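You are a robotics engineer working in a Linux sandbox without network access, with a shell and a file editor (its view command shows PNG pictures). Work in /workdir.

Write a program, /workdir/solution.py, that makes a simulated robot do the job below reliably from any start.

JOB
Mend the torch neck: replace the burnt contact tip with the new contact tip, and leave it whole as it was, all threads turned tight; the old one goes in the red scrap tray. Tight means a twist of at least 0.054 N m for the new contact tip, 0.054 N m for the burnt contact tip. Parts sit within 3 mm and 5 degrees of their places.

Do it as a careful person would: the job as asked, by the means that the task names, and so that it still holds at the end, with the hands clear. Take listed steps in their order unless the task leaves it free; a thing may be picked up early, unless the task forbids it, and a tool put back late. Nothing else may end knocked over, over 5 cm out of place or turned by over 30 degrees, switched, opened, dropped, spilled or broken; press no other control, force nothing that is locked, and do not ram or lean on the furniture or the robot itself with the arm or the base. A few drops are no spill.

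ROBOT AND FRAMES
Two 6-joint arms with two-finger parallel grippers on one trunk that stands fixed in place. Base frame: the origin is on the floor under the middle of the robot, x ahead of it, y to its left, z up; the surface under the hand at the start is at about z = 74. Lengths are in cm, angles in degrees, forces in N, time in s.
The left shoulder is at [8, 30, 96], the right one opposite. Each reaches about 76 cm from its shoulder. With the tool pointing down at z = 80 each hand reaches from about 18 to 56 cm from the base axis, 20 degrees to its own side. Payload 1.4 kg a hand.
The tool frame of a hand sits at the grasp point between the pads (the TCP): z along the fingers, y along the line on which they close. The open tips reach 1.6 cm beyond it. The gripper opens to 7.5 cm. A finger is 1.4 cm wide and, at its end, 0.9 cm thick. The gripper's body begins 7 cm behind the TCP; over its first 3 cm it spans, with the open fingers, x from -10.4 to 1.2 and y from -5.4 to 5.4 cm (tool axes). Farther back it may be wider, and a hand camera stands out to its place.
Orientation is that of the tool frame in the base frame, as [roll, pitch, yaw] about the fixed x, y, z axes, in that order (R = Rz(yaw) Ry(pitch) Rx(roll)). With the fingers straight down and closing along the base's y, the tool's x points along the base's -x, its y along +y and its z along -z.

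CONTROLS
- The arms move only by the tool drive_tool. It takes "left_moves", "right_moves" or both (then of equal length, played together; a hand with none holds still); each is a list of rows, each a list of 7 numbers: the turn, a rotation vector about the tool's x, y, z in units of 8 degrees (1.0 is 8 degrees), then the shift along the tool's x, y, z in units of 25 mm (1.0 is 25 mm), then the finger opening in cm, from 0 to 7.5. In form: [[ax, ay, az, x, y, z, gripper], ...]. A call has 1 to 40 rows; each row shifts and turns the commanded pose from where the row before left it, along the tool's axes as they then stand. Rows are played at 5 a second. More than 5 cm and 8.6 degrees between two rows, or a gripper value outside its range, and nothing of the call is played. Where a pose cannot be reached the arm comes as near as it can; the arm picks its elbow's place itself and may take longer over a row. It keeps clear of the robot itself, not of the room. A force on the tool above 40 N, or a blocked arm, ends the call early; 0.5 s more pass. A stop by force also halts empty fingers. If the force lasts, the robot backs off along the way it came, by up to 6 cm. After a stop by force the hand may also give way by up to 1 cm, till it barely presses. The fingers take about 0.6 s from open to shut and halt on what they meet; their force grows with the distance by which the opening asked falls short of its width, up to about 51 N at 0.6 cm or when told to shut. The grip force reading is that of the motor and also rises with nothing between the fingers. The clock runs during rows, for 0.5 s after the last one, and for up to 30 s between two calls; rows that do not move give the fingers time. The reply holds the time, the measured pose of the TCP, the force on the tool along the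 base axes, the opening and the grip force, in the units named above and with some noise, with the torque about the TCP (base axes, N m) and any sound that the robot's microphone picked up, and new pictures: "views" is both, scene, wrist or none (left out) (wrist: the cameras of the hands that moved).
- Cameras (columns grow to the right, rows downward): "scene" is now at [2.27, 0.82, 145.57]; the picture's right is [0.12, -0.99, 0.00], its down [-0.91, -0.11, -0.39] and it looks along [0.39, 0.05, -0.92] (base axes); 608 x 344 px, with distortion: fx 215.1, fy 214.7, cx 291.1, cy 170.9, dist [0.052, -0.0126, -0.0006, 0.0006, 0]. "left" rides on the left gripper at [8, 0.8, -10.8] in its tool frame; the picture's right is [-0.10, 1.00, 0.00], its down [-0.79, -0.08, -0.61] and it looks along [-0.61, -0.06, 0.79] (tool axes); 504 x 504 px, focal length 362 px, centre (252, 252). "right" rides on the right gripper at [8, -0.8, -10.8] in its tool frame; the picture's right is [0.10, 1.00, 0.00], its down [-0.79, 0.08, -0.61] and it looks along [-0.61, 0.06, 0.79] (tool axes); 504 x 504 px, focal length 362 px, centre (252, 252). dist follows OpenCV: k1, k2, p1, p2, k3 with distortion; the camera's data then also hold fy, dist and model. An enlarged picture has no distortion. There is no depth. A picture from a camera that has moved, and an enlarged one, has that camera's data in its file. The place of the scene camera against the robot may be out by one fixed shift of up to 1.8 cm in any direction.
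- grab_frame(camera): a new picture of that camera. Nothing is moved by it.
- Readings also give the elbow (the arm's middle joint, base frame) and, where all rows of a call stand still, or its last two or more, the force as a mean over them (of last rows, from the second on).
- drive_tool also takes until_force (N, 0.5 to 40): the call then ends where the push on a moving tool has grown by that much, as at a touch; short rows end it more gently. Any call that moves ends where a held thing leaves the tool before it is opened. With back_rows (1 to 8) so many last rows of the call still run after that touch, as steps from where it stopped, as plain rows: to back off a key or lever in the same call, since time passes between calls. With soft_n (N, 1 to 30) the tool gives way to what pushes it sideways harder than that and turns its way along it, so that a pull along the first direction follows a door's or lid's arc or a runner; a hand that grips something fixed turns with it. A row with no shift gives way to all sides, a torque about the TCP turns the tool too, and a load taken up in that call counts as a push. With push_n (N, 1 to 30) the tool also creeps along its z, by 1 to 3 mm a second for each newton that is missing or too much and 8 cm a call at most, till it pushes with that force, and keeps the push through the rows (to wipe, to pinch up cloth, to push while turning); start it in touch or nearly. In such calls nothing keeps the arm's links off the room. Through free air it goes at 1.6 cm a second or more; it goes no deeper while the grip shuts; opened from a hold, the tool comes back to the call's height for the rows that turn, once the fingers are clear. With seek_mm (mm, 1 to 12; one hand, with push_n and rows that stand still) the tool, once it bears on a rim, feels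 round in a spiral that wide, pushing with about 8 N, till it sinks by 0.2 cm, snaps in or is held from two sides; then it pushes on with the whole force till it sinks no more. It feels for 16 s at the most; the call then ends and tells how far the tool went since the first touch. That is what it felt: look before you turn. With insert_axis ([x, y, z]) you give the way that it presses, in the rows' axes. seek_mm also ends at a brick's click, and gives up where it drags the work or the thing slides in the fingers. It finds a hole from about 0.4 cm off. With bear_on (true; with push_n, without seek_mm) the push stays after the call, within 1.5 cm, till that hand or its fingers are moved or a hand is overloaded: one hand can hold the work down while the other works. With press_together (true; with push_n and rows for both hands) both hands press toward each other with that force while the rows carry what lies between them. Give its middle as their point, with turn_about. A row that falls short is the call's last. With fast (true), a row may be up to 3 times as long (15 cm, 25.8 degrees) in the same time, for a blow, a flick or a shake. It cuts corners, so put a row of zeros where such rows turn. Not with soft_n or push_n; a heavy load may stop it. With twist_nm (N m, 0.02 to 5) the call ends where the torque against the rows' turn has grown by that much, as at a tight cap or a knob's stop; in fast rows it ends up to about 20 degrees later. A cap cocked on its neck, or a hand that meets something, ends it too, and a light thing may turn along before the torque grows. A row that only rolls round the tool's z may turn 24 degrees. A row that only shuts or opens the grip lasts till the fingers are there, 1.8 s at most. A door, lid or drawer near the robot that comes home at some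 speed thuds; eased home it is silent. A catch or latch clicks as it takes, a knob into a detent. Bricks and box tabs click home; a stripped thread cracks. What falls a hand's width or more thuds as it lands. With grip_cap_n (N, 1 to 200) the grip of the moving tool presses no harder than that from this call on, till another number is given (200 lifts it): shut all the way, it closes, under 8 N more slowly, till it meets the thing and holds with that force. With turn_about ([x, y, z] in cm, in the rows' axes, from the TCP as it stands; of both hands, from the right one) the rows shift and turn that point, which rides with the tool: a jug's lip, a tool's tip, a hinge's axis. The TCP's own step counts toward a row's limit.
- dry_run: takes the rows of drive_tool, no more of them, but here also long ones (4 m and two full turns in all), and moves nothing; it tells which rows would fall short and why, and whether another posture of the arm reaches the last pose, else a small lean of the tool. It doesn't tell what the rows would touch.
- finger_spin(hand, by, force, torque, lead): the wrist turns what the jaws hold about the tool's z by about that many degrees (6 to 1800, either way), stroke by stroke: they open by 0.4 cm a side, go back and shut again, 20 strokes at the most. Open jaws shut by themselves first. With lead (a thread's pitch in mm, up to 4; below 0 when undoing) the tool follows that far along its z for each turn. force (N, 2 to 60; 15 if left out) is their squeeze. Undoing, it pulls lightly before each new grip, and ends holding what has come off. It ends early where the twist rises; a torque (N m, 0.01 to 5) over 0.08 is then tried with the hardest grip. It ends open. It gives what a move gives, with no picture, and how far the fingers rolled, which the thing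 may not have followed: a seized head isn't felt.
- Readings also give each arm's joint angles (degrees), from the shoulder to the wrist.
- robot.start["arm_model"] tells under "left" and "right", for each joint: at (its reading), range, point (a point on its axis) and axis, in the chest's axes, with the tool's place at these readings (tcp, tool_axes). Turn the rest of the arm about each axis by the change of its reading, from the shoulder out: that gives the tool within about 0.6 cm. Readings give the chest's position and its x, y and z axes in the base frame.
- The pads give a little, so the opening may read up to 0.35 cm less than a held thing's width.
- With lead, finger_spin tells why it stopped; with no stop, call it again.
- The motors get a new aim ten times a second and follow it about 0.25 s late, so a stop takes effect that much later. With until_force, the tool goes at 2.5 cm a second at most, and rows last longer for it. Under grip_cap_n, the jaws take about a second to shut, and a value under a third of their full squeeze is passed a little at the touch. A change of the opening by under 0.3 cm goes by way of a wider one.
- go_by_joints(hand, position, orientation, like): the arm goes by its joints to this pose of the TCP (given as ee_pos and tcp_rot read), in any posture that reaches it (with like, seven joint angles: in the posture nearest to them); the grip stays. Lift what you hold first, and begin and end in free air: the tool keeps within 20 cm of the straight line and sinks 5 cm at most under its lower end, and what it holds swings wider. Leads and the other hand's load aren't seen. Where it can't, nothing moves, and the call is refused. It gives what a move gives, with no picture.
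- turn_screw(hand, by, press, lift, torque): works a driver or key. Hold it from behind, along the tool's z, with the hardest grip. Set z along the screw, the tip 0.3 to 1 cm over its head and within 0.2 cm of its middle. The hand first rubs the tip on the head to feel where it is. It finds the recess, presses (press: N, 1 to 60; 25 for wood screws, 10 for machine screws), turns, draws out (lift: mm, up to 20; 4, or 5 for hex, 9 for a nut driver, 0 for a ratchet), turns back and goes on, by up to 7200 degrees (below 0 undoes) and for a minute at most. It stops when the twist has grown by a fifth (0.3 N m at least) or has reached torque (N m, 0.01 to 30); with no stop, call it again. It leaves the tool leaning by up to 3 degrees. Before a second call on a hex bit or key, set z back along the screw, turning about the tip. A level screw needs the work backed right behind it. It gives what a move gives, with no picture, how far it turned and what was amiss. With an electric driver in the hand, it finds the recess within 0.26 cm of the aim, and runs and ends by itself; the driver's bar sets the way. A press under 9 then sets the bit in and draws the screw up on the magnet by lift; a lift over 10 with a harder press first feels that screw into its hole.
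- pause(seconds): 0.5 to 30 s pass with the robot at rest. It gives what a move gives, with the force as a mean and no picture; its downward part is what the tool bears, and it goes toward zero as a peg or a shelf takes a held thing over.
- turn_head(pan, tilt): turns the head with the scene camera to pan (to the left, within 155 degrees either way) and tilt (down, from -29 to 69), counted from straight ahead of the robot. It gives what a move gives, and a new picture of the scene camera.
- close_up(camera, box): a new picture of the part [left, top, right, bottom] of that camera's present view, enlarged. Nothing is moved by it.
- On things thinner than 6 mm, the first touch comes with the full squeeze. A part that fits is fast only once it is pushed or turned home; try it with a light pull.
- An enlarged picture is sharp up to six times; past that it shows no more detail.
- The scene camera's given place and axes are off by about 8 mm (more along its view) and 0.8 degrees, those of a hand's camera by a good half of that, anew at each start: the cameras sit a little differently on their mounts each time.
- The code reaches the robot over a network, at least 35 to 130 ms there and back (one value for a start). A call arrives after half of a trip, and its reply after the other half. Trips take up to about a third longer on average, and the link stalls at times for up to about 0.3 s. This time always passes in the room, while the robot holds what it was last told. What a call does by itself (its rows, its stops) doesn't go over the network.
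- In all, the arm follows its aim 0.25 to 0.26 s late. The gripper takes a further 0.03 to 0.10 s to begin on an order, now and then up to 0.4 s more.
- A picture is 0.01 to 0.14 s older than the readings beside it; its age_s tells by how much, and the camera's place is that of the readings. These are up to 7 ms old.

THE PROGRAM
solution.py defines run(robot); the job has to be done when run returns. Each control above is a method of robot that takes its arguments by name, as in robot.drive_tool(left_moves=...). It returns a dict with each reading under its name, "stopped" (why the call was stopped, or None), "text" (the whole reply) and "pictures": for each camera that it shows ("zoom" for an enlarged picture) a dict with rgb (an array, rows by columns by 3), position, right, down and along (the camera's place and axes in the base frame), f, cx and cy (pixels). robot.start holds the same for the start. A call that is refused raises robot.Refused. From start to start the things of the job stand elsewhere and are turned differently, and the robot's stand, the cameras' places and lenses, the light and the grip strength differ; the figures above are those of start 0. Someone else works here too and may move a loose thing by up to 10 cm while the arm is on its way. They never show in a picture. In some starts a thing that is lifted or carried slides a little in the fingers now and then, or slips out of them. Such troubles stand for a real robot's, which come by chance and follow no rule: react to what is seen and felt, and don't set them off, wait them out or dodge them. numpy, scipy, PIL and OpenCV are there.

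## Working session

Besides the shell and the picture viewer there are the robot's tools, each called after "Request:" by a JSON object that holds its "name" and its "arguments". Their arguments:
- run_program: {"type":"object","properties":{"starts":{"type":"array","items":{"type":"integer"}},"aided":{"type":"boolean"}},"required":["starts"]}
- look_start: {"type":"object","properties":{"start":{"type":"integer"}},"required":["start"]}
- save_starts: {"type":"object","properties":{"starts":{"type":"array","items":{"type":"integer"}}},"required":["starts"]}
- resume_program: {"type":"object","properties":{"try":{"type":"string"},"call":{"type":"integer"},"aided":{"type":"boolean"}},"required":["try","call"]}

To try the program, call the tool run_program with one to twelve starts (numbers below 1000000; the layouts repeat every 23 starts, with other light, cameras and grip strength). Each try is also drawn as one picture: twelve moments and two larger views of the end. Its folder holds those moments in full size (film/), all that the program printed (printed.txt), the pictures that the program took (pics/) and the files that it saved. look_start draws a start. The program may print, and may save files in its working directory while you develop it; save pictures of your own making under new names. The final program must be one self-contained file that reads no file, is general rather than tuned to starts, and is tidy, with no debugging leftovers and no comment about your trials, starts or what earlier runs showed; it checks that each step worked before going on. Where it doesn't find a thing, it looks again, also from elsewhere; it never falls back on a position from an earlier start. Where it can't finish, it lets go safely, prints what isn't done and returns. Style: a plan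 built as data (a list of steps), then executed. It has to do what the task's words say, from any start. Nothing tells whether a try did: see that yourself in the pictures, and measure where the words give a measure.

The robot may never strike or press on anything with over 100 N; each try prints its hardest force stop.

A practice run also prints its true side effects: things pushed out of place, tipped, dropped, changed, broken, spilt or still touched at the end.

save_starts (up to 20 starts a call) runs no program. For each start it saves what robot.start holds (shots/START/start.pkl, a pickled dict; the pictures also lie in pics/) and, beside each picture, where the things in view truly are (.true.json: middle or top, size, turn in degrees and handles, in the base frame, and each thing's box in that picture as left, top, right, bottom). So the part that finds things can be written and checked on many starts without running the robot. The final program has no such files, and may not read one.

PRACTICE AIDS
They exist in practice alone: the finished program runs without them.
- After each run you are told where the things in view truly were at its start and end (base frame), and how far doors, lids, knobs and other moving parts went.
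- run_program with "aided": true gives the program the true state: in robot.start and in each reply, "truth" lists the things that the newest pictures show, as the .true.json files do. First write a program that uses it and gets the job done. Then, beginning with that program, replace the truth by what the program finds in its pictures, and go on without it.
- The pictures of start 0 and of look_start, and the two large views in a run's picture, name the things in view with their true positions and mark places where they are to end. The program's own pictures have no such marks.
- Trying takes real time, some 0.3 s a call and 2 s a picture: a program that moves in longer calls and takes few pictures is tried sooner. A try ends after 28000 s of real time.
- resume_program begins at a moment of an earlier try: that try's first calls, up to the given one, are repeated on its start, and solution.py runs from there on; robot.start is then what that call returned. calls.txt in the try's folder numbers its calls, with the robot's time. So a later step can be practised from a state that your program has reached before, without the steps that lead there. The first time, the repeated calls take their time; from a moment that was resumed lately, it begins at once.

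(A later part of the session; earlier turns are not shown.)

```bash
cd /workdir; cat src/a_base.py src/dbg.py src/b_arm.py
```

```text
import collections
import functools
import itertools
import math

import cv2
import numpy as np
from scipy.ndimage import gaussian_filter1d
from scipy.optimize import least_squares
from scipy.spatial.transform import Rotation

UP = np.array([0.0, 0.0, 1.0])
TABLE = 74.0


class Trouble(Exception):
    """A step did not work out."""


# ---------------------------------------------------------------- geometry

def unit(v):
    return v / np.linalg.norm(v, axis=-1, keepdims=True)


def turn(vector):
    """Rotation matrix of a rotation vector in radians."""
    return cv2.Rodrigues(np.array(vector, float))[0]


def turn_vector(matrix):
    return Rotation.from_matrix(matrix).as_rotvec()


def pose(rotation, position):
    out = np.eye(4)
    out[:3, :3], out[:3, 3] = rotation, position
    return out


def apply(frame, points):
    return np.asarray(points) @ frame[:3, :3].T + frame[:3, 3]


def shifted(frame, shift):
    return pose(frame[:3, :3], frame[:3, 3] + shift)


def swung(frame, pivot, vector):
    """The frame turned about a point of the room."""
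    rotation = turn(vector)
    return pose(rotation @ frame[:3, :3], pivot + rotation @ (frame[:3, 3] - pivot))


def blend(a, b, share):
    rotation = a[:3, :3] @ turn(share * turn_vector(a[:3, :3].T @ b[:3, :3]))
    return pose(rotation, a[:3, 3] + share * (b[:3, 3] - a[:3, 3]))


def heading(yaw):
    return np.array([math.cos(math.radians(yaw)), math.sin(math.radians(yaw)), 0.0])


def yaw_of(vector):
    return math.degrees(math.atan2(vector[1], vector[0]))


def wrapped(degrees):
    return (degrees + 180) % 360 - 180


def flat_pose(point, yaw):
    """A frame that lies on the bench."""
    return pose(turn(UP * math.radians(yaw)), [point[0], point[1], TABLE])


def backed(tool, distance):
    return shifted(tool, -distance * tool[:3, 2])


def tool_pose(point, yaw, lean, held=(0.0, 0.0, 0.0)):
    """Fingers down, leaning toward yaw, with the tool's point `held` at `point`."""
    rotation = turn(UP * math.radians(yaw)) @ turn([0, -math.radians(lean), 0]) @ np.diag([-1.0, 1.0, -1.0])
    return pose(rotation, np.asarray(point) - rotation @ held)


def angle(a, b):
    return math.degrees(math.acos(np.clip(unit(a) @ unit(b), -1, 1)))


def camera_pose(picture):
    axes = np.array([picture["right"], picture["down"], picture["along"]]).T
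    return pose(Rotation.from_matrix(axes).as_matrix(), picture["position"])


def pixel(picture, points):
    """Array indices (column, row) of points given in the camera's frame."""
    flat = points[..., :2] / points[..., 2:]
    k = picture.get("dist", (0, 0))
    r2 = (flat ** 2).sum(-1, keepdims=True)
    flat = flat * (1 + k[0] * r2 + k[1] * r2 ** 2)
    return flat * [picture["f"], picture.get("fy", picture["f"])] + [picture["cx"] - 0.5, picture["cy"] - 0.5]


def ray(picture, pixels):
    """Directions (z = 1) in the camera's frame of pixels of an undistorted picture."""
    flat = (np.asarray(pixels, float) + 0.5 - [picture["cx"], picture["cy"]]) / picture["f"]
    return np.concatenate([flat, np.ones_like(flat[..., :1])], -1)


def ground(picture, pixels, level):
    """Where the rays of pixels meet a level plane."""
    camera = picture["camera"]
    rays = ray(picture, pixels) @ camera[:3, :3].T
    return camera[:3, 3] + rays * (level - camera[2, 3]) / np.minimum(rays[..., 2:], -1e-3)


import pickle, atexit
np.set_printoptions(precision=2, suppress=True, linewidth=180)
LOG = []
LOGF = open("log.txt", "w")
def log(*a):
    print(*a, file=LOGF, flush=True)
def dump():
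    pickle.dump(LOG, open("log.pkl", "wb"))
def note(kind, **k):
    arm = k.pop("arm", None)
    if arm is not None:
        k.update(side=arm.side, q=arm.q.copy(), slack=arm.slack.copy(), errors=arm.errors.copy(), opening=arm.opening, camera=arm.camera(), eye=arm.eye(), t=arm.reply["t"])
    for n in list(k):
        if isinstance(k[n], Sighting): k[n] = (k[n].origin, k[n].axis, k[n].quality)
        if isinstance(k[n], Shape): k[n] = [a for a, b in globals().items() if b is k[n]][0]
    if "picture" in k:
        k["picture"] = dict(k["picture"]); k["picture"]["rgb"] = cv2.imencode(".png", k["picture"]["rgb"], [cv2.IMWRITE_PNG_COMPRESSION, 1])[1]
    if "what" in k: k["what"] = str(k["what"])
    k["kind"] = kind; k["call"] = CALLS[0]; LOG.append(k)
    if kind == "sight":
        f = Sighting(*k["found"]); w = f.moved(k["camera"]); h = f.moved(k["eye"])
        log(f"#{CALLS[0]} t{k['t']:.0f} sight {k['shape']} q{f.quality:.2f} s{k['score']:.2f} room", w.origin, np.degrees(w.axis[:2]).round(1), "tool", h.origin, np.degrees(h.axis[:2]).round(1))
    elif kind == "calibrate":
        log("calibrate", k["errors"], "rms %.2f" % np.sqrt(np.mean(k["rest"] ** 2)))
    elif kind == "finger":
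        log("finger", k["opening"], k["ray"], np.array(k["widths"]))
    else:
        log(f"#{CALLS[0]} t{CALLS[1]:.0f}", kind, *[f"{a}={b}" for a, b in k.items() if a not in ("kind", "call", "picture", "q", "slack", "errors", "camera", "eye", "side")])
CALLS = [0, 0]
SEEN = {}
def watch(things):
    for t in things:
        if "centre" in t and ("tip" in t["name"] or "nozzle" in t["name"] or "tray" in t["name"]):
            now = np.r_[t["centre"], t["tilt"] / 10]
            if t["name"] not in SEEN or np.abs(now - SEEN[t["name"]]).max() > 0.15:
                SEEN[t["name"]] = now; log(f"#{CALLS[0]}   TRUE", t["name"], t["centre"], "tilt", t["tilt"], "yaw", t["yaw"])
class Spy:
    def __init__(s, robot):
        s._r = robot; s.start = robot.start; s.Refused = robot.Refused
    def __getattr__(s, name):
        f = getattr(s._r, name)
        def g(**k):
            r = f(**k); CALLS[0] += 1; CALLS[1] = r.get("t", CALLS[1])
            if r.get("truth"): watch(r["truth"])
            if name not in ("close_up", "grab_frame"):
                odd = [l for l in r["text"].split("\n") if not l.startswith(("t:", "left_", "right_", "chest", "head", "right joints", "left joints"))]
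                LOG.append(dict(kind="call", call=CALLS[0], name=name, args=k, reply={a: b for a, b in r.items() if a not in ("pictures", "text", "truth")}))
                if odd or r["stopped"]: log(f"#{CALLS[0]} !!", name, r["stopped"], odd)
            return r
        return g
def state(arm, tag=""):
    T = arm.tool()
    log(f"#{CALLS[0]} t{arm.reply['t']:.0f} {tag}", T[:3, 3], "lag", (arm.q - arm.aim).round(1) if arm.aim is not None else None, "f", arm.force, "m", arm.moment, "o", arm.opening, arm.reply[arm.side + "_grasp_force"])
def truth(r, name):
    for t in r.get("truth", []):
        if t["name"] == name and "centre" in t: return np.array(t["centre"])


# ---------------------------------------------------------------- the arm

JOINTS = [0, 1, 3, 4, 5, 6]
FRICTION = np.array([0.4, 1.7, 1.05, 1.1, 1.05, 0.8])    # degrees by which a moving joint trails its aim
SCATTER = np.array([0.12, 0.3, 0.25, 0.2, 0.18, 0.18])   # degrees by which a short move misses
STIFFNESS = np.array([1.4, 1.4, 1.4, 0.18, 0.18, 0.18])  # N m for each degree by which a joint trails
PLAY = np.array([0.17, 0, 0, 0, 0, 0])                   # degrees of backlash to either side
# Errors that are calibrated: joint zeros, sag, camera shift, camera turn, shift of the whole arm.
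ERROR_SIZE = np.array([2.0] * 6 + [1.5] * 3 + [0.45] * 3 + [0.5] * 3 + [2.0, 2.0, 0.1])
HAND_CORNERS = np.array([(-10.4, y, z) for y in (-5.4, 0, 5.4) for z in (-6.5, -10)]
                        + [(1.2, -5.4, -8), (1.2, 5.4, -8), (10.3, 0, -12), (0, 0, 1.6), (-7.9, 0, -18), (-4.4, 0, -26)])


class Arm:
    """One arm: its kinematics, the calibration of its errors, and moves that make up for friction."""

    def __init__(self, robot, side):
        self.robot, self.side = robot, side
        model = robot.start["arm_model"][side]
        chest = np.array(robot.start["chest position"])
        self.zero = np.array(model["at"])[JOINTS]
        self.limits = np.array(model["range"])[JOINTS]
        self.points = np.array(model["point"])[JOINTS] + chest
        self.axes = unit(np.array(model["axis"])[JOINTS])
        self.home = pose(Rotation.from_matrix(np.array(model["tool_axes"]).T).as_matrix(), model["tcp"] + chest)
        self.mount = np.linalg.inv(self.home) @ camera_pose(robot.start["pictures"][side])
        self.errors = np.zeros(len(ERROR_SIZE))
        self.lag = np.array([FRICTION, FRICTION])
        self.slack = np.zeros(6)
        self.q = self.zero.copy()
        self.aim = None
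        self.grip = 7.5
        self.cast = 1.0
        self.read(robot.start)

    # -- kinematics

    def chain(self, q):
        """Tool pose and Jacobian (per radian) for joint angles."""
        rotation, shift, axes, points = np.eye(3), np.zeros(3), np.empty((6, 3)), np.empty((6, 3))
        for j in range(6):
            axes[j], points[j] = rotation @ self.axes[j], rotation @ self.points[j] + shift
            step = turn(axes[j] * math.radians(q[j] - self.zero[j]))
            rotation, shift = step @ rotation, points[j] + step @ (shift - points[j])
        tool = pose(rotation, shift) @ self.home
        return tool, np.vstack([np.cross(axes, tool[:3, 3] - points).T, axes.T])

    def invert(self, tool, seed):
        """Joint angles near the seed for a tool pose, or None."""
        q, weight = np.array(seed, float), np.array([1, 1, 1, 20, 20, 20.0])
        for _ in range(30):
            now, jacobian = self.chain(q)
            miss = np.r_[tool[:3, 3] - now[:3, 3], turn_vector(tool[:3, :3] @ now[:3, :3].T)] * weight
            if np.linalg.norm(miss) < 1e-3:
                return q
            jacobian = jacobian * weight[:, None]
            step = np.degrees(np.linalg.solve(jacobian.T @ jacobian + 0.05 * np.eye(6), jacobian.T @ miss))
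            q += step * min(1, 20 / np.abs(step).max())
        return None

    def levers(self, q):
        """How much the hand's weight loads the three pitch joints."""
        tool, jacobian = self.chain(q)
        arm = tool[:3, :3] @ [-4.0, 0.0, -11.0]
        return -(jacobian[2] + np.cross(jacobian[3:].T, arm)[:, 2])[1:4] / 30

    def bias(self, q, slack, errors=None):
        """True joint angles less their readings."""
        errors = self.errors if errors is None else errors
        return errors[:6] + np.r_[0, errors[6:9] * self.levers(q), 0, 0] - slack

    def tool(self, q=None, slack=None, errors=None):
        """Where the tool truly is."""
        q, slack = self.q if q is None else q, self.slack if slack is None else slack
        errors = self.errors if errors is None else errors
        return shifted(self.chain(q + self.bias(q, slack, errors))[0], errors[15:])

    def eye(self, errors=None):
        """The hand camera's true pose in the tool's frame."""
        errors = self.errors if errors is None else errors
        return pose(turn(np.radians(errors[12:15])) @ self.mount[:3, :3], self.mount[:3, 3] + errors[9:12])

    def camera(self):
        return self.tool() @ self.eye()

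    def bearing(self, point):
        return yaw_of(point - self.errors[15:] - self.points[0])

    def reach(self, point):
        return np.linalg.norm((point - self.points[0])[:2])

    def seed(self, tool):
        """Joint angles from which the search for a pose converges."""
        bearing = self.bearing(tool[:3, 3])
        roll = wrapped(yaw_of(tool[:3, 1]) - 90 - bearing)
        return np.array([bearing * self.axes[0][2], 25, 90, 55, 90, roll * self.axes[5][2]])

    def solve(self, tool, seed=None, margin=3.0):
        """Readings at which the tool truly has this pose, well inside the joints' ranges, or None."""
        true = self.invert(shifted(tool, -self.errors[15:]), self.seed(tool) if seed is None else seed)
        if true is None:
            return None
        q = true - self.bias(true, self.slack)
        q = true - self.bias(q, self.slack)
        inside = (q > self.limits[:, 0] + margin).all() and (q < self.limits[:, 1] - margin).all()
        return q if inside and q[2] > 26 + 2 * margin and self.body_gap(q) > margin - 1.5 else None

    def body_gap(self, q):
        """How far the hand is from the robot's stand, its trunk and the arm's own foot."""
        corners = apply(self.chain(q)[0], HAND_CORNERS)
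        x, y, z = corners.T
        foot = np.linalg.norm((corners - self.points[0])[:, :2], axis=1)
        return min(np.maximum(x - 17, z - 90).min(), np.maximum(x - 16.5, np.abs(y) - 15).min(), foot.min() - 8.5, 80 - q[2] / 2)

    # -- talking to the robot

    def read(self, reply):
        side = self.side
        rough = np.array(reply[side + "_joint angles"])[JOINTS]
        rotation = Rotation.from_euler("xyz", reply[side + "_tcp_rot"], degrees=True).as_matrix()
        fine = self.invert(pose(rotation, reply[side + "_ee_pos"]), rough)
        q = rough if fine is None or np.abs(fine - rough).max() > 1 else fine
        self.slack = np.clip(self.slack + q - self.q, -PLAY, PLAY)
        self.q, self.reply = q, reply
        self.opening = reply[side + "_opening"]
        self.force = np.array(reply[side + "_force"])
        self.moment = np.array(reply[side + "_moment"])

    def anchor(self):
        """Make the commanded pose a known one: the pose that the hand has now."""
        q = np.clip(self.q, self.limits[:, 0] + 1, self.limits[:, 1] - 1)
        tool = self.chain(q)[0]
        euler = Rotation.from_matrix(tool[:3, :3]).as_euler("xyz", degrees=True)
        self.read(self.robot.go_by_joints(hand=self.side, position=tool[:3, 3].tolist(), orientation=euler.tolist()))
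        self.aim = q

    def send(self, aims, grip=None, **options):
        """Play joint aims as rows."""
        if self.aim is None:
            self.anchor()
        grips = np.broadcast_to(self.grip if grip is None else grip, len(aims))
        rows, last = [], self.aim
        for aim, opening in zip(aims, grips):
            aim = np.clip(aim, self.limits[:, 0] + 0.5, self.limits[:, 1] - 0.5)
            for count in itertools.count(1):
                tools = [self.chain(last + (aim - last) * k / count)[0] for k in range(count + 1)]
                steps = [np.linalg.inv(a) @ b for a, b in zip(tools, tools[1:])]
                part = np.array([np.r_[np.degrees(turn_vector(s[:3, :3])) / 8, s[:3, 3] / 2.5, opening] for s in steps])
                if np.linalg.norm(part[:, :3], axis=1).max() < 1.05 and np.linalg.norm(part[:, 3:6], axis=1).max() < 1.9:
                    break
            rows += part.tolist()
            last = aim
        self.aim, self.grip = last, float(grips[-1])
        for first in range(0, len(rows), 40):
            self.drive(rows[first:first + 40], **options)

    def drive(self, rows, **options):
        reply = self.robot.drive_tool(**{self.side + "_moves": rows}, **options)
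        self.read(reply)
        if reply["stopped"] or "out of reach" in reply["text"]:
            self.aim = None
            raise Trouble("the %s arm stopped: %s" % (self.side, reply["stopped"] or "out of reach"))

    # -- moves

    def led(self, path):
        """Aims that make the joints follow a path of joint angles in spite of their friction."""
        aims, last, way = [], self.q, np.zeros(6)
        moving = np.ptp([last] + path, axis=0) > 0.7 * SCATTER
        for q in path:
            way = np.clip(way + (q - last) / 0.06, -1, 1) * moving
            aims.append(q + way * np.where(way > 0, self.lag[0], self.lag[1]))
            last = q
        return aims

    def follow(self, path, grip=None, **options):
        """Run along a path of joint angles and come to rest at its end."""
        aims = self.led(path)
        self.send(aims + [aims[-1]] * 2 + [path[-1]], grip, **options)

    def trace(self, tools):
        """Joint angles along a row of true tool poses."""
        path = [self.q]
        for tool in tools:
            path.append(self.solve(tool, path[-1], margin=0.5))
            if path[-1] is None:
                raise Trouble("a place is out of the %s arm's reach" % self.side)
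        return path[1:]

    def line(self, target, step=1.0):
        """Joint angles along the straight way to a true tool pose."""
        start = self.tool()
        far = np.linalg.norm(target[:3, 3] - start[:3, 3])
        swing = np.degrees(np.linalg.norm(turn_vector(start[:3, :3].T @ target[:3, :3])))
        count = max(1, math.ceil(far / step), math.ceil(swing / 4))
        return self.trace(blend(start, target, k / count) for k in range(1, count + 1))

    def arc(self, start, pivot, degrees, rise=0.0):
        """Joint angles for a turn about an upright axis."""
        count = max(1, math.ceil(abs(degrees) / 5))
        shares = np.arange(1, count + 1) / count
        return self.trace(shifted(swung(start, pivot, UP * math.radians(degrees * s)), UP * rise * s) for s in shares)

    def sweep(self, q, start=None):
        """Joint angles on the direct way between two postures."""
        start = self.q if start is None else start
        far = np.linalg.norm(self.chain(q)[0][:3, 3] - self.chain(start)[0][:3, 3])
        count = max(1, math.ceil(np.abs((q - start) / [4, 4, 5, 5, 5, 7]).max()), math.ceil(far / 2))
        return [start + (q - start) * k / count for k in range(1, count + 1)]

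    def slide(self, target, step=1.0, grip=None):
        self.follow(self.line(target, step), grip)

    def motions(self, point):
        """How a point of the tool moves (a column for each joint, per radian)."""
        tool, jacobian = self.chain(self.q)
        return jacobian[:3] + np.cross(jacobian[3:].T, tool[:3, :3] @ point).T

    def shoulder_way(self, point):
        """How a point of the tool moves when the shoulder alone raises it by 1 cm, and the joints' turn for that."""
        way = self.motions(point)[:, 1]
        return way / way[2], np.eye(6)[1] * math.degrees(1 / way[2])

    def per_newton(self, point):
        """By how much the joints' aims must lead for a point of the tool to push straight down with 1 N."""
        return -self.motions(point)[2] / 100 / STIFFNESS

    def bob(self, point, level):
        """Bring a point of the tool to a level by the shoulder alone; friction keeps the other joints still."""
        self.anchor()
        step = self.shoulder_way(point)[1] * (level - apply(self.tool(), point)[2])
        self.follow([self.q + step * share for share in np.linspace(0.2, 1, 5)])

    def miss(self, target, point, tolerance, way=UP):
        """How far a point of the tool and the tool's attitude are from a target, in units of the tolerance
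        (tool x, tool y, height, tilt, yaw), and how the joints change that. A miss along `way` is one of height."""
        now, jacobian = self.tool(), self.chain(self.q)[1]
        across = unit(now[:3, 1] * [1, 1, 0])
        scale = np.zeros((6, 6))
        scale[:3, :3] = np.array([np.cross(UP, across), across, UP]) / np.array(tolerance[:3])[:, None]
        scale[:2, 2] = -scale[:2, :2] @ way[:2]
        scale[3:, 3:] = np.diag(1 / np.radians([tolerance[3], tolerance[3], tolerance[4]]))
        jacobian[:3] = self.motions(point)
        miss = np.r_[apply(target, point) - apply(now, point), turn_vector(target[:3, :3] @ now[:3, :3].T)]
        return scale @ miss, scale @ jacobian * math.pi / 180

    def nudge(self, miss, jacobian):
        """Move those joints that are likely to leave the least miss, and learn their friction.
        Returns whether any move promised a gain."""
        best, step = 0.8 * (miss ** 2).sum(), np.zeros(6)
        for count in range(1, 7):
            for chosen in map(list, itertools.combinations(range(6), count)):
                part = jacobian[:, chosen]
                change = np.linalg.solve(part.T @ part + 0.01 * np.eye(count), part.T @ miss)
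                scatter = np.maximum(SCATTER[chosen], 1.6 * SCATTER[chosen] - np.abs(change))
                cost = ((miss - part @ change) ** 2).sum() + ((part * scatter) ** 2).sum()
                if cost < best:
                    best, step = cost, np.zeros(6)
                    step[chosen] = change
        if not step.any():
            return False
        way = np.sign(step)
        before, goal = self.q, self.q + step + np.abs(way) * (way * PLAY - self.slack)
        aim = goal + way * np.where(way > 0, self.lag[0], self.lag[1])
        self.send([aim] * 3 + [goal])
        for j in np.flatnonzero(way):
            row = int(way[j] < 0)
            trailed = (aim[j] - self.q[j]) * way[j]
            moved = (self.q[j] - before[j]) * way[j] > 0.08
            lag = self.lag[row, j] + (0.4 * (trailed - self.lag[row, j]) if moved else 0.12)
            self.lag[row, j] = np.clip(lag, 0.4 * FRICTION[j], 1.8 * FRICTION[j])
        return True

    def settle(self, target, point, tolerance, tries=6, way=UP):
        """Nudge the joints till the tool is within the tolerance of a target. Returns the miss that is left."""
        self.anchor()
        miss, jacobian = self.miss(target, point, tolerance, way)
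        for _ in range(tries):
            if np.abs(miss).max() < 1 or not self.nudge(miss, jacobian):
                break
            miss, jacobian = self.miss(target, point, tolerance, way)
        note("settle", miss=miss * np.array(tolerance)[[0, 1, 2, 3, 3, 4]], tries=_)
        return np.abs(miss).max()

    def fingers(self, opening, rows=4, **options):
        """Set the opening with the arm at rest."""
        if self.aim is None:
            self.anchor()
        self.send([self.aim] * rows, opening, **options)

    # -- pictures

    def snap(self):
        picture = self.robot.grab_frame(camera=self.side)["pictures"][self.side]
        self.cast = colour_cast(picture["rgb"])
        return dict(picture, camera=self.camera(), cast=self.cast)

    def zoom(self, points, border=12, most=6):
        """An enlarged picture that takes in these points, given in the hand camera's frame."""
        view = self.robot.start["pictures"][self.side]
        size, pixels = len(view["rgb"]), pixel(view, np.reshape(points, (-1, 3)))
        low, high = pixels.min(0), pixels.max(0)
        half = int(np.clip((high - low).max() / 2 + border, size / 2 / most, size / 2))
        x, y = np.clip((low + high) / 2, half, size - half).astype(int).tolist()
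        reply = self.robot.close_up(camera=self.side, box=[x - half, y - half, x + half, y + half])
        return dict(reply["pictures"]["zoom"], camera=self.camera(), cast=self.cast)
```

```bash
cd /workdir; cat src/c_fit.py src/d_eye.py
```

```text
# ---------------------------------------------------------------- seeing turned parts

class Shape:
    """A turned part as (radius, height) outlines: its solid, and the edges and colour that show."""

    def __init__(self, solid, sides, rings, painted, middle):
        self.solid, self.sides, self.rings = np.array(solid), sides, rings
        self.painted, self.middle = np.array(painted), middle
        self.radius, self.length = self.solid.max(0)

    def edges(self, origin, axis):
        """Points, tangents and outward marks of the edges that a camera at (0, 0, 0) sees."""
        height = -origin @ axis
        toward = -origin - height * axis
        distance = np.linalg.norm(toward)
        frame = np.array([toward / distance, np.cross(axis, toward / distance), axis])
        points, tangents = [], []
        for (r0, h0), (r1, h1), count in self.sides:
            slope = (r1 - r0) / (h1 - h0)
            cos = np.clip((r0 + slope * (height - h0)) / distance, -1, 1)
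            share = (np.arange(count) + 0.5) / count
            for sin in np.sqrt(1 - cos ** 2) * np.array([1, -1]):
                radius = r0 + (r1 - r0) * share
                points.append(np.c_[radius * cos, radius * sin, h0 + (h1 - h0) * share])
                tangents.append(np.tile([slope * cos, slope * sin, 1], (count, 1)))
        for radius, level, count in self.rings:
            phase = (np.arange(count) + 0.5) * 2 * np.pi / count
            points.append(np.c_[radius * np.cos(phase), radius * np.sin(phase), np.full(count, level)])
            tangents.append(np.c_[-np.sin(phase), np.cos(phase), np.zeros(count)])
        points, tangents = np.vstack(points), np.vstack(tangents)
        along = np.r_[np.arange(0.02, 0.6, 0.04), np.arange(0.6, 8, 0.15)]
        rays = points[:, None] + unit([distance, 0, height] - points)[:, None] * along[:, None]
        wall = np.interp(rays[..., 2], self.solid[:, 1], self.solid[:, 0], left=-1, right=-1)
        seen = ~(np.hypot(rays[..., 0], rays[..., 1]) < wall - 0.006).any(1)
        return origin + points @ frame, tangents @ frame, seen

    def hull(self, origin, axis, outline=None):
        """Circles of points round the part."""
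        outline = self.solid if outline is None else outline
        x = unit(np.cross(axis, [0.3, 0.2, 0.9] if abs(axis[2]) < 0.8 else [1.0, 0, 0]))
        phase = np.linspace(0, 2 * np.pi, 24, endpoint=False)[:, None]
        circle = np.cos(phase) * x + np.sin(phase) * np.cross(axis, x)
        return origin + outline[:, 1, None, None] * axis + outline[:, 0, None, None] * circle

    def mask(self, picture, origin, axis, size, offset=(0, 0), outline=None):
        mask = np.zeros(size, np.uint8)
        circles = (pixel(picture, self.hull(origin, axis, self.painted if outline is None else outline)) + offset) * 16
        for a, b in zip(circles, circles[1:]):
            cv2.fillConvexPoly(mask, cv2.convexHull(np.vstack([a, b]).astype(np.int32)), 1, shift=4)
        return mask


NECK = Shape(solid=[(1.236, -1.6), (1.24, 0), (1.24, 4.383), (0.694, 6.9)],
             sides=[((1.236, -1.45), (1.236, -0.1), 8), ((1.24, 0.1), (1.24, 4.383), 28), ((1.24, 4.383), (0.694, 6.9), 18)],
             rings=[(0.694, 6.9, 40), (0.465, 6.9, 40), (1.24, 0, 40), (1.236, -1.59, 40), (1.24, 1.515, 40)],
             painted=[(1.24, 0), (1.24, 4.383), (0.694, 6.9)], middle=3.5)
NOZZLE = Shape(NECK.solid[1:], NECK.sides[1:], NECK.rings[:3] + NECK.rings[4:], NECK.painted, 3.5)
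HOLDER = Shape(solid=[(1.236, -1.6), (1.236, 0), (0.909, 0.001), (0.909, 1.07), (0.69, 1.526), (0.69, 3.136), (0.648, 3.195)],
               sides=[((1.236, -1.5), (1.236, -0.1), 14), ((0.909, 0.1), (0.909, 1.07), 10), ((0.909, 1.07), (0.69, 1.526), 3),
                      ((0.69, 1.6), (0.69, 3.1), 16)],
               rings=[(1.236, -1.6, 44), (1.236, 0, 30), (0.909, 0.002, 40), (0.69, 2.29, 30)],
               painted=[(0.909, 0), (0.909, 1.07), (0.69, 1.526), (0.69, 3.17)], middle=1.2)
TIP = Shape(solid=[(0.38, 0), (0.38, 0.799), (0.588, 0.8), (0.588, 2.72), (0.236, 4.2)],
            sides=[((0.588, 0.9), (0.588, 2.72), 20), ((0.588, 2.72), (0.236, 4.2), 16)],
            rings=[(0.588, 0.8, 48), (0.06, 4.2, 12), (0.236, 4.2, 24)],
            painted=[(0.38, 0), (0.38, 0.799), (0.6, 0.8), (0.6, 2.7), (0.25, 4.2)], middle=2.4)


def balanced(picture):
    """The picture's colours with the cast taken out; most of what is seen is grey."""
    return cv2.GaussianBlur(picture["rgb"].astype(np.float32) / picture["cast"], (0, 0), 0.7)


def colour_cast(rgb):
    sample = rgb[::3, ::3].reshape(-1, 3).astype(np.float32)
    sample = sample[(sample.mean(1) > 50) & (sample.max(1) < 245)]
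    return np.median(sample / sample.mean(1, keepdims=True), 0).astype(np.float32)


def ramp(x, low, high):
    return np.clip((x - low) / (high - low), 0, 1)


def warm(picture, low, high, strength=0.3):
    """How surely each pixel has a warm hue between low and high (0 is red, 1 is yellow)."""
    red, green, blue = cv2.split(balanced(picture))
    hue = (green - blue) / np.maximum(red - blue, 1)
    return ramp((red - blue) / (red + 12), strength - 0.1, strength + 0.1) * ramp(hue, low - 0.05, low + 0.05) * ramp(-hue, -high - 0.05, -high + 0.05)


def copper(picture):
    return warm(picture, 0.15, 0.56)


def brass(picture):
    return warm(picture, 0.55, 0.9)


def tray_red(picture):
    return warm(picture, -0.2, 0.15, 0.45)


def plate_blue(picture):
    red, _, blue = cv2.split(balanced(picture))
    return ramp((blue - red) / (blue + 12), 0.2, 0.36)


def sooty(picture):
    brightness = balanced(picture).max(2)
    return ramp(-brightness / np.percentile(brightness, 70), -0.62, -0.48) * (1 - tray_red(picture)) * (1 - plate_blue(picture))


def blobs(colour, gap=1):
    """The pixels (column, row) of each patch of a colour; patches less than `gap` apart count as one."""
    mask = (colour > 0.5).astype(np.uint8)
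    labels = cv2.connectedComponents(cv2.dilate(mask, np.ones((gap, gap), np.uint8)))[1] * mask
    sizes = np.bincount(labels.ravel())
    return [np.argwhere(labels == k)[:, ::-1] for k in range(1, len(sizes)) if sizes[k] > 25]


def match(shape, picture, colour, origin, axis, reach):
    """Shift a part's expected outline onto the colour in the picture. Returns its origin and a score."""
    best, pad = (origin, -1.0), 160
    padded = cv2.copyMakeBorder(colour.astype(np.float32), pad, pad, pad, pad, cv2.BORDER_CONSTANT)
    centre = origin + shape.middle * axis
    for scale in (1.0, 0.93, 1.07):
        place = centre * scale - shape.middle * axis
        outline = pixel(picture, shape.hull(place, axis, shape.painted)).reshape(-1, 2)
        rim = max(2, int(0.2 * shape.painted[:, 0].max() * 2 * picture["f"] / centre[2]))
        corner = np.floor(outline.min(0)).astype(int) - rim - 1
        size = np.ceil(outline.max(0)).astype(int) + rim + 1 - corner
        if centre[2] < 3 or (size >= np.array(padded.shape[::-1])).any():
            continue
        inside = shape.mask(picture, place, axis, size[::-1], -corner)
        around = cv2.dilate(inside, cv2.getStructuringElement(cv2.MORPH_ELLIPSE, (2 * rim + 1,) * 2)) - inside
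        score = cv2.matchTemplate(padded, (inside / inside.sum() - 0.8 * around / around.sum()).astype(np.float32), cv2.TM_CCORR)
        rows, columns = np.indices(score.shape)
        shift = np.stack([columns, rows], -1) - pad - corner
        away = np.linalg.norm(shift, axis=-1) / (reach * picture["f"] / centre[2])
        at = np.unravel_index(np.argmax(np.where(away < 1, score - 0.1 * away ** 2, -9)), score.shape)
        if away[at] < 1 and score[at] > best[1]:
            found = ray(picture, pixel(picture, centre) + shift[at]) * centre[2] * scale
            best = (found - shape.middle * axis, float(score[at]))
    return best


def nearest_edges(image, pixels, normals, reach):
    """Offset along each normal of the likeliest edge, and its strength."""
    along = np.arange(-reach - 3, reach + 3.01, 0.5)
    profile = 0
    for side in (-1.5, 0, 1.5):
        at = (pixels[:, None] + normals[:, None] * along[:, None] + side * (normals[:, None, ::-1] * [1, -1])).astype(np.float32)
        profile = profile + cv2.remap(image, at[..., 0], at[..., 1], cv2.INTER_LINEAR, borderMode=cv2.BORDER_REPLICATE) / 3
    slope = 2 * np.linalg.norm(gaussian_filter1d(profile, max(1.6, reach / 3), axis=1, order=1), axis=2)
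    peak = (slope >= np.roll(slope, 1, 1)) & (slope > np.roll(slope, -1, 1)) & (np.abs(along) <= reach)
    score = np.where(peak, np.sqrt(slope) * np.exp(-0.75 * (along / reach) ** 2), 0)
    rows, at = np.arange(len(pixels)), np.clip(score.argmax(1), 1, len(along) - 2)
    before, top, after = slope[rows, at - 1], slope[rows, at], slope[rows, at + 1]
    offset = along[at] + 0.5 * np.clip(0.5 * (before - after) / np.minimum(before - 2 * top + after, -1e-6), -1, 1)
    return offset, np.where(score.max(1) > 0, top, 0)


class Sighting:
    """A part's pose in a camera's frame, and the share of its edges that were found there."""

    def __init__(self, origin, axis, quality=0.0):
        self.origin, self.axis, self.quality = origin, axis, quality

    def moved(self, frame):
        return Sighting(apply(frame, self.origin), frame[:3, :3] @ self.axis, self.quality)

    def at(self, height):
        return self.origin + height * self.axis

    def frame(self):
        """A frame with its z along the axis and its y as near as can be to the outer frame's y."""
        x = np.cross([0, 1, 0], self.axis)
        x = unit(x if np.linalg.norm(x) > 0.1 else np.cross(UP, self.axis))
        return pose(np.c_[x, np.cross(self.axis, x), self.axis], self.origin)

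    def standing(self):
        return self.axis[2] > 0.7


def fit_edges(shape, picture, image, origin, axis, expected, doubt, hidden, reaches):
    """Pull a part's edges onto those of the picture; `doubt` (degrees) ties its axis to the expected one."""
    size = np.array(image.shape[1::-1])
    quality = 0.0
    for reach in reaches:
        points, tangents, seen = shape.edges(origin, axis)
        pixels = pixel(picture, points)
        seen &= (pixels > 4).all(1) & (pixels < size - 5).all(1) & ~hidden(points)
        if seen.sum() < 20:
            return Sighting(origin, axis, 0.0)
        points, tangents, pixels = points[seen], tangents[seen], pixels[seen]
        normals = unit(pixel(picture, points + 1e-3 * tangents) - pixels)[:, ::-1] * [-1, 1]
        offset, strength = nearest_edges(image, pixels, normals, reach)
        trust = np.minimum(1, strength / 5) * (strength > 1.2)
        centre = origin + shape.middle * axis
        push = np.c_[normals, -(normals * points[:, :2]).sum(1) / points[:, 2]] * picture["f"] / points[:, 2:]
        first = unit(np.cross(axis, centre))
        swings = np.array([first, np.cross(axis, first)])
        jacobian = np.c_[push, np.cross(points - centre, push) @ swings.T]
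        noise = max(0.45, reach / 5)
        tie = np.diag([0.05, 0.05, 0.05, 0, 0]) + np.diag([0, 0, 0, 1, 1]) * (3 * noise / math.radians(doubt)) ** 2
        wanted = np.r_[0, 0, 0, swings @ np.cross(axis, expected)]
        step = np.zeros(5)
        for spread in (3, 2, 1, 1, 1):
            weight = trust / (1 + ((offset - jacobian @ step) / (noise * spread)) ** 2)
            step = np.linalg.solve(jacobian.T @ (jacobian * weight[:, None]) + tie, jacobian.T @ (weight * offset) + tie @ wanted)
        axis = turn(step[3:] @ swings) @ axis
        origin = centre + step[:3] - shape.middle * axis
        quality = float(np.mean((strength > 1.2) * np.exp(-0.5 * ((offset - jacobian @ step) / 0.8) ** 2)))
    return Sighting(origin, axis, quality)


def fit(shape, picture, origin, axis, doubt, hidden):
    """The best of several edge fits that start round a guess."""
    red, green, blue = cv2.split(picture["rgb"].astype(np.float32))
    image = np.dstack([(red + green + blue) * 0.233, red - blue, (red + blue) / 2 - green])
    centre = origin + shape.middle * axis
    first = unit(np.cross(axis, centre))
    fits = []
    for scale, tilt, reach in [(1, 0, 5), (1, 0, 18), (1, 1, 10), (1, -1, 10), (0.96, 0, 10), (1.04, 0, 10)]:
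        guess = turn(first * math.radians(tilt * min(doubt, 5))) @ axis
        reaches = [r for r in (18, 14, 10, 10, 7, 7, 5, 5, 3, 3, 2.5, 2.5) if r <= reach]
        fits.append(fit_edges(shape, picture, image, centre * scale - shape.middle * guess, guess, axis, doubt, hidden, reaches))
    return max(fits, key=lambda found: found.quality)



def spot(shape, picture, colour):
    """Poses in the room, standing or lying on the bench, in which a part would explain a patch of its colour.
    For each patch a list of them, the likeliest first; the quality is the overlap with the patch."""
    to_camera, patches = np.linalg.inv(picture["camera"]), []
    for blob in blobs(colour):
        middle, guesses = blob.mean(0), []
        for axis in [UP] + [heading(yaw) for yaw in range(0, 360, 6)]:
            level = TABLE + (shape.middle if axis[2] else shape.radius)
            guess = Sighting(ground(picture, middle, level) - shape.middle * axis, axis)
            seen = guess.moved(to_camera)
            span = shape.length * picture["f"] / max(seen.at(shape.middle)[2], 8)
            if np.ptp(blob, axis=0).max() > 1.4 * span or len(blob) < 0.05 * span ** 2:
                continue
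            size = int(3 * span)
            mask = shape.mask(picture, seen.origin, seen.axis, (size, size), size / 2 - middle)
            if not mask.any():
                continue
            centre = np.argwhere(mask).mean(0)[::-1]
            columns, rows = np.clip(np.rint(blob - middle + centre), 0, size - 1).astype(int).T
            shared = mask[rows, columns].sum()
            origin = ground(picture, middle - centre + size / 2, level) - shape.middle * axis
            guesses.append(Sighting(origin, axis, shared / (len(blob) + mask.sum() - shared) + 0.1 * axis[2]))
        if guesses:
            patches.append(sorted(guesses, key=lambda guess: -guess.quality))
    return patches


# ---------------------------------------------------------------- the bench

NECK_HEIGHT = 10.4     # of the nozzle's foot over the bench; the heights below are counted from that foot
MOUTH_HEIGHT = 3.2     # where the holder's threaded bore opens
SEAT_HEIGHT = 2.4      # the foot of a tip that is screwed home
TRAY_SIZE = np.array([6.5, 4.5, 2.8])
TRAY_FLOOR = 0.4
# Boxes (two corners, rounding) in a frame that has its origin under the neck and its x toward the clamp.
FIXTURE = [((2.3, -3.8, 0), (13.7, 3.8, 1.2), 0), ((6, -1.6, 0), (16, 1.6, 6), 0),
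           ((0, -0.8, 2.8), (7, 0.8, 5.2), 0.7), ((-0.8, -0.8, 4), (0.8, 0.8, 9), 0.7),
           ((-1.25, -1.25, 8), (1.25, 1.25, 11.6), 1.1), ((-0.7, -0.7, 10), (0.7, 0.7, 13.7), 0.6),
           ((-18, -1.6, 0), (-10, 1.6, 0.8), 0), ((-16, -1.6, 0), (-12, 1.6, 1.4), 0)]
TRAY_WALLS = [((-6.5, -4.5, 0), (6.5, -3.9, 2.8), 0), ((-6.5, 3.9, 0), (6.5, 4.5, 2.8), 0),
              ((-6.5, -4.5, 0), (-5.9, 4.5, 2.8), 0), ((5.9, -4.5, 0), (6.5, 4.5, 2.8), 0)]
# The leaflet, in a frame at the lower edge of its large blue drawing: x up its slope, z out of its face.
LEAFLET = [((-3, -12.5, -6), (30, 30, 0), 0)]
LEAFLET_SLOPE = 54
# The top view of the bench: its corner (x, y), the size of a cell, and the number of cells.
MAP_CORNER, MAP_CELL, MAP_CELLS = np.array([10.0, -48.0]), 0.25, (300, 384)


class Part:
    """A loose part. `place` is its pose in the room, or None while it is in the hand or lost."""

    def __init__(self, name, shape, colour, grip):
        self.name, self.shape, self.colour, self.grip = name, shape, colour, grip
        self.place = None
        self.likely = []        # places at which the head sees something like the part
        self.doubted = False    # whether it has been reached for in vain
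        self.tried = []         # the grips of those tries

    def middle(self):
        return self.place.at(self.shape.middle)


def box_distances(points, frame, boxes):
    """How far each point is from the nearest of some boxes; less than 0 inside one."""
    local, nearest = (points - frame[:3, 3]) @ frame[:3, :3], np.inf
    for low, high, rounding in boxes:
        out = np.maximum(low - local, local - high) + rounding
        nearest = np.minimum(nearest, np.sqrt((np.maximum(out, 0) ** 2).sum(1)) + np.minimum(out.max(1), 0) - rounding)
    return nearest


def cell_of(points):
    cells = np.rint((np.asarray(points)[..., :2] - MAP_CORNER) / MAP_CELL).astype(int)
    return np.clip(cells, 0, np.subtract(MAP_CELLS, 1))


def top_view(picture, image, level):
    """An image laid onto a level plane, as a map of the bench; 0 where the picture does not reach."""
    cells = np.moveaxis(np.indices(MAP_CELLS), 0, -1) * MAP_CELL + MAP_CORNER
    points = apply(np.linalg.inv(picture["camera"]), np.dstack([cells, np.full(MAP_CELLS, level)]))
    points[..., 2] = np.maximum(points[..., 2], 0.1)
    at = np.clip(pixel(picture, points), -9, 9999).astype(np.float32)
    return cv2.remap(image.astype(np.float32), at[..., 0], at[..., 1], cv2.INTER_LINEAR)


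def rectangle(picture, blob, level):
    """Middle, length, width and yaw of the rectangle round a patch that lies at this level."""
    centre, (a, b), yaw = cv2.minAreaRect(ground(picture, blob, level)[:, :2].astype(np.float32))
    return np.r_[centre, level], max(a, b), min(a, b), yaw + (90 if b > a else 0)


class Bench:
    """What is known of the things on the bench, and how far points are from them."""

    def __init__(self):
        self.neck = self.fixture = self.tray = self.leaflet = None
        self.nozzle = Part("nozzle", NOZZLE, copper, 2.4)
        self.burnt = Part("burnt tip", TIP, sooty, 2.35)
        self.new = Part("new tip", TIP, copper, 2.35)
        self.parts = [self.nozzle, self.burnt, self.new]

    def on_neck(self, part):
        if part.place is None or part.place.origin[2] < self.neck[2] - 1.5:
            return False
        return np.linalg.norm((part.place.origin - self.neck)[:2]) < 0.8

    def in_tray(self, point, margin=0.0):
        return (np.abs(apply(np.linalg.inv(self.tray), point)[:2]) < TRAY_SIZE[:2] - margin).all()

    def distances(self, points, skip=()):
        """How far each point is from the nearest thing; the bench top itself is left out."""
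        solids = [(self.fixture, FIXTURE), (self.tray, TRAY_WALLS), (self.leaflet, LEAFLET)]
        for part in self.parts:
            if part.place is not None and part not in skip:
                r = part.shape.radius
                solids.append((part.place.frame(), [((-r, -r, -0.2), (r, r, part.shape.length + 0.1), 0.8 * r)]))
        known = [box_distances(points, frame, boxes) for frame, boxes in solids if frame is not None]
        return functools.reduce(np.minimum, known, np.full(len(points), np.inf))

    # -- finding things in a picture

    def find_neck(self, picture):
        """The neck is where a copper nozzle stands over the end of a blue plate."""
        best, colour, to_camera = 0.35, copper(picture), np.linalg.inv(picture["camera"])
        for blob in blobs(plate_blue(picture), 15):
            centre, length, width, yaw = rectangle(picture, blob, TABLE + 0.8)
            for way in (yaw, yaw + 180) if 9.5 < length < 12.5 and 2.8 < width < 8.7 else ():
                foot = centre - 8 * heading(way) + (NECK_HEIGHT - 0.8) * UP
                guess = Sighting(foot, UP).moved(to_camera)
                origin, score = match(NOZZLE, picture, colour, guess.origin, guess.axis, 3.0)
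                score -= 0.1 * abs(width - 7.3)
                if score > best:
                    middle = pixel(picture, origin + NOZZLE.middle * guess.axis)
                    best, self.neck = score, ground(picture, middle, foot[2] + NOZZLE.middle) - NOZZLE.middle * UP
                    self.fixture = flat_pose(self.neck, way)
        note("neck", neck=self.neck, score=best)
        return self.neck is not None

    def find_leaflet(self, picture):
        """The leaflet shows by the nearest of the long blue strips in its drawings."""
        strips = [rectangle(picture, blob, TABLE + 2.3) for blob in blobs(plate_blue(picture))]
        strips = [s for s in strips if 11.5 < s[1] < 15.5 and 2.2 < s[2] < 5.5
                  and np.linalg.norm(apply(np.linalg.inv(self.fixture), s[0]) - [8, 0, 0]) > 7]
        if strips:
            centre, _, width, yaw = min(strips, key=lambda strip: np.linalg.norm(strip[0][:2]))
            yaw += 90 if heading(yaw + 90) @ centre > 0 else -90
            slope = turn(UP * math.radians(yaw)) @ turn([0, -math.radians(LEAFLET_SLOPE), 0])
            self.leaflet = pose(slope, centre - width / 2 * heading(yaw))

    def find_tray(self, picture):
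        """Lay the tray's outline over the red in the picture; what is dark may hide a part of it."""
        red = tray_red(picture)
        evidence = top_view(picture, red - (1 - red) * (1 - sooty(picture)), TABLE + 1.5)
        evidence = cv2.GaussianBlur(evidence, (0, 0), 0.7 / MAP_CELL)
        cells = (np.moveaxis(np.indices((65, 65)), 0, -1) - 32) * MAP_CELL
        best, tray = 0.4, None
        for yaw in range(0, 180, 5):
            inside = (np.abs(cells @ flat_pose(UP, yaw)[:2, :2]) < TRAY_SIZE[:2]).all(2).astype(np.float32)
            score = cv2.filter2D(evidence, -1, inside / inside.sum(), borderType=cv2.BORDER_CONSTANT)
            at = np.unravel_index(np.argmax(score), score.shape)
            if score[at] > best:
                best, tray = score[at], flat_pose(MAP_CORNER + np.array(at) * MAP_CELL, yaw)
        note("tray", tray=tray if tray is None else np.r_[tray[:2, 3], yaw_of(tray[:3, 0])], score=best)
        self.tray = self.tray if tray is None else tray
        return tray is not None

    def candidates(self, part, picture, colour=None):
        """The patches of a picture that may be this part, loose on the bench; the likeliest first."""
        colour, patches = part.colour(picture) if colour is None else colour, []
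        mounted = [(other.shape, other.place) for other in self.parts if self.on_neck(other)]
        for shape, place in [(HOLDER, Sighting(self.neck, UP))] + mounted:
            seen = place.moved(np.linalg.inv(picture["camera"]))
            if seen.at(shape.length)[2] > 3:
                mask = shape.mask(picture, seen.origin, seen.axis, colour.shape, outline=shape.solid)
                colour = colour * (1 - cv2.dilate(mask, np.ones((3, 3), np.uint8)))
        for guesses in spot(part.shape, picture, colour):
            middle = guesses[0].at(part.shape.middle)
            if guesses[0].quality > 0.4 and np.linalg.norm(middle - self.neck) < 40:
                if not self.drawn(picture, middle) and not self.screened(picture, middle):
                    patches.append(guesses)
        return sorted(patches, key=lambda guesses: -guesses[0].quality)

    def screened(self, picture, point):
        """Whether what seems to lie at a point is a piece of the fixture in front of it."""
        line = np.linspace(point, picture["camera"][:3, 3], 150)
        return box_distances(line[line[:, 2] > TABLE + 1.6], self.fixture, FIXTURE).min() < -0.45

    def drawn(self, picture, point):
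        """Whether what seems to lie at a point is a drawing in the leaflet."""
        if self.leaflet is None:
            return False
        eye, end = apply(np.linalg.inv(self.leaflet), [picture["camera"][:3, 3], point])
        if end[2] > 0.3 or eye[2] < 1:
            return False
        return LEAFLET[0][0][1] < (eye + (end - eye) * eye[2] / (eye[2] - end[2]))[1] < LEAFLET[0][1][1]

    def bare(self, picture):
        """A map of how far each place of the bench is from the nearest edge or thing."""
        rgb = cv2.GaussianBlur(balanced(picture), (0, 0), 0.8)
        grey = rgb.mean(2)
        slope = np.hypot(*np.gradient(np.log(grey + 10)))
        plain = (slope < 0.025) & (np.ptp(rgb, axis=2) < 0.2 * grey) & (grey > 0.55 * np.median(grey))
        labels = cv2.connectedComponents((top_view(picture, plain, TABLE) > 0.5).astype(np.uint8), connectivity=4)[1]
        near = labels[tuple(cell_of([self.neck + 10 * heading(yaw) for yaw in range(0, 360, 5)]).T)]
        bench = labels == np.bincount(near, near > 0).argmax()
        return cv2.distanceTransform(bench.astype(np.uint8), cv2.DIST_L2, 5) * MAP_CELL
```

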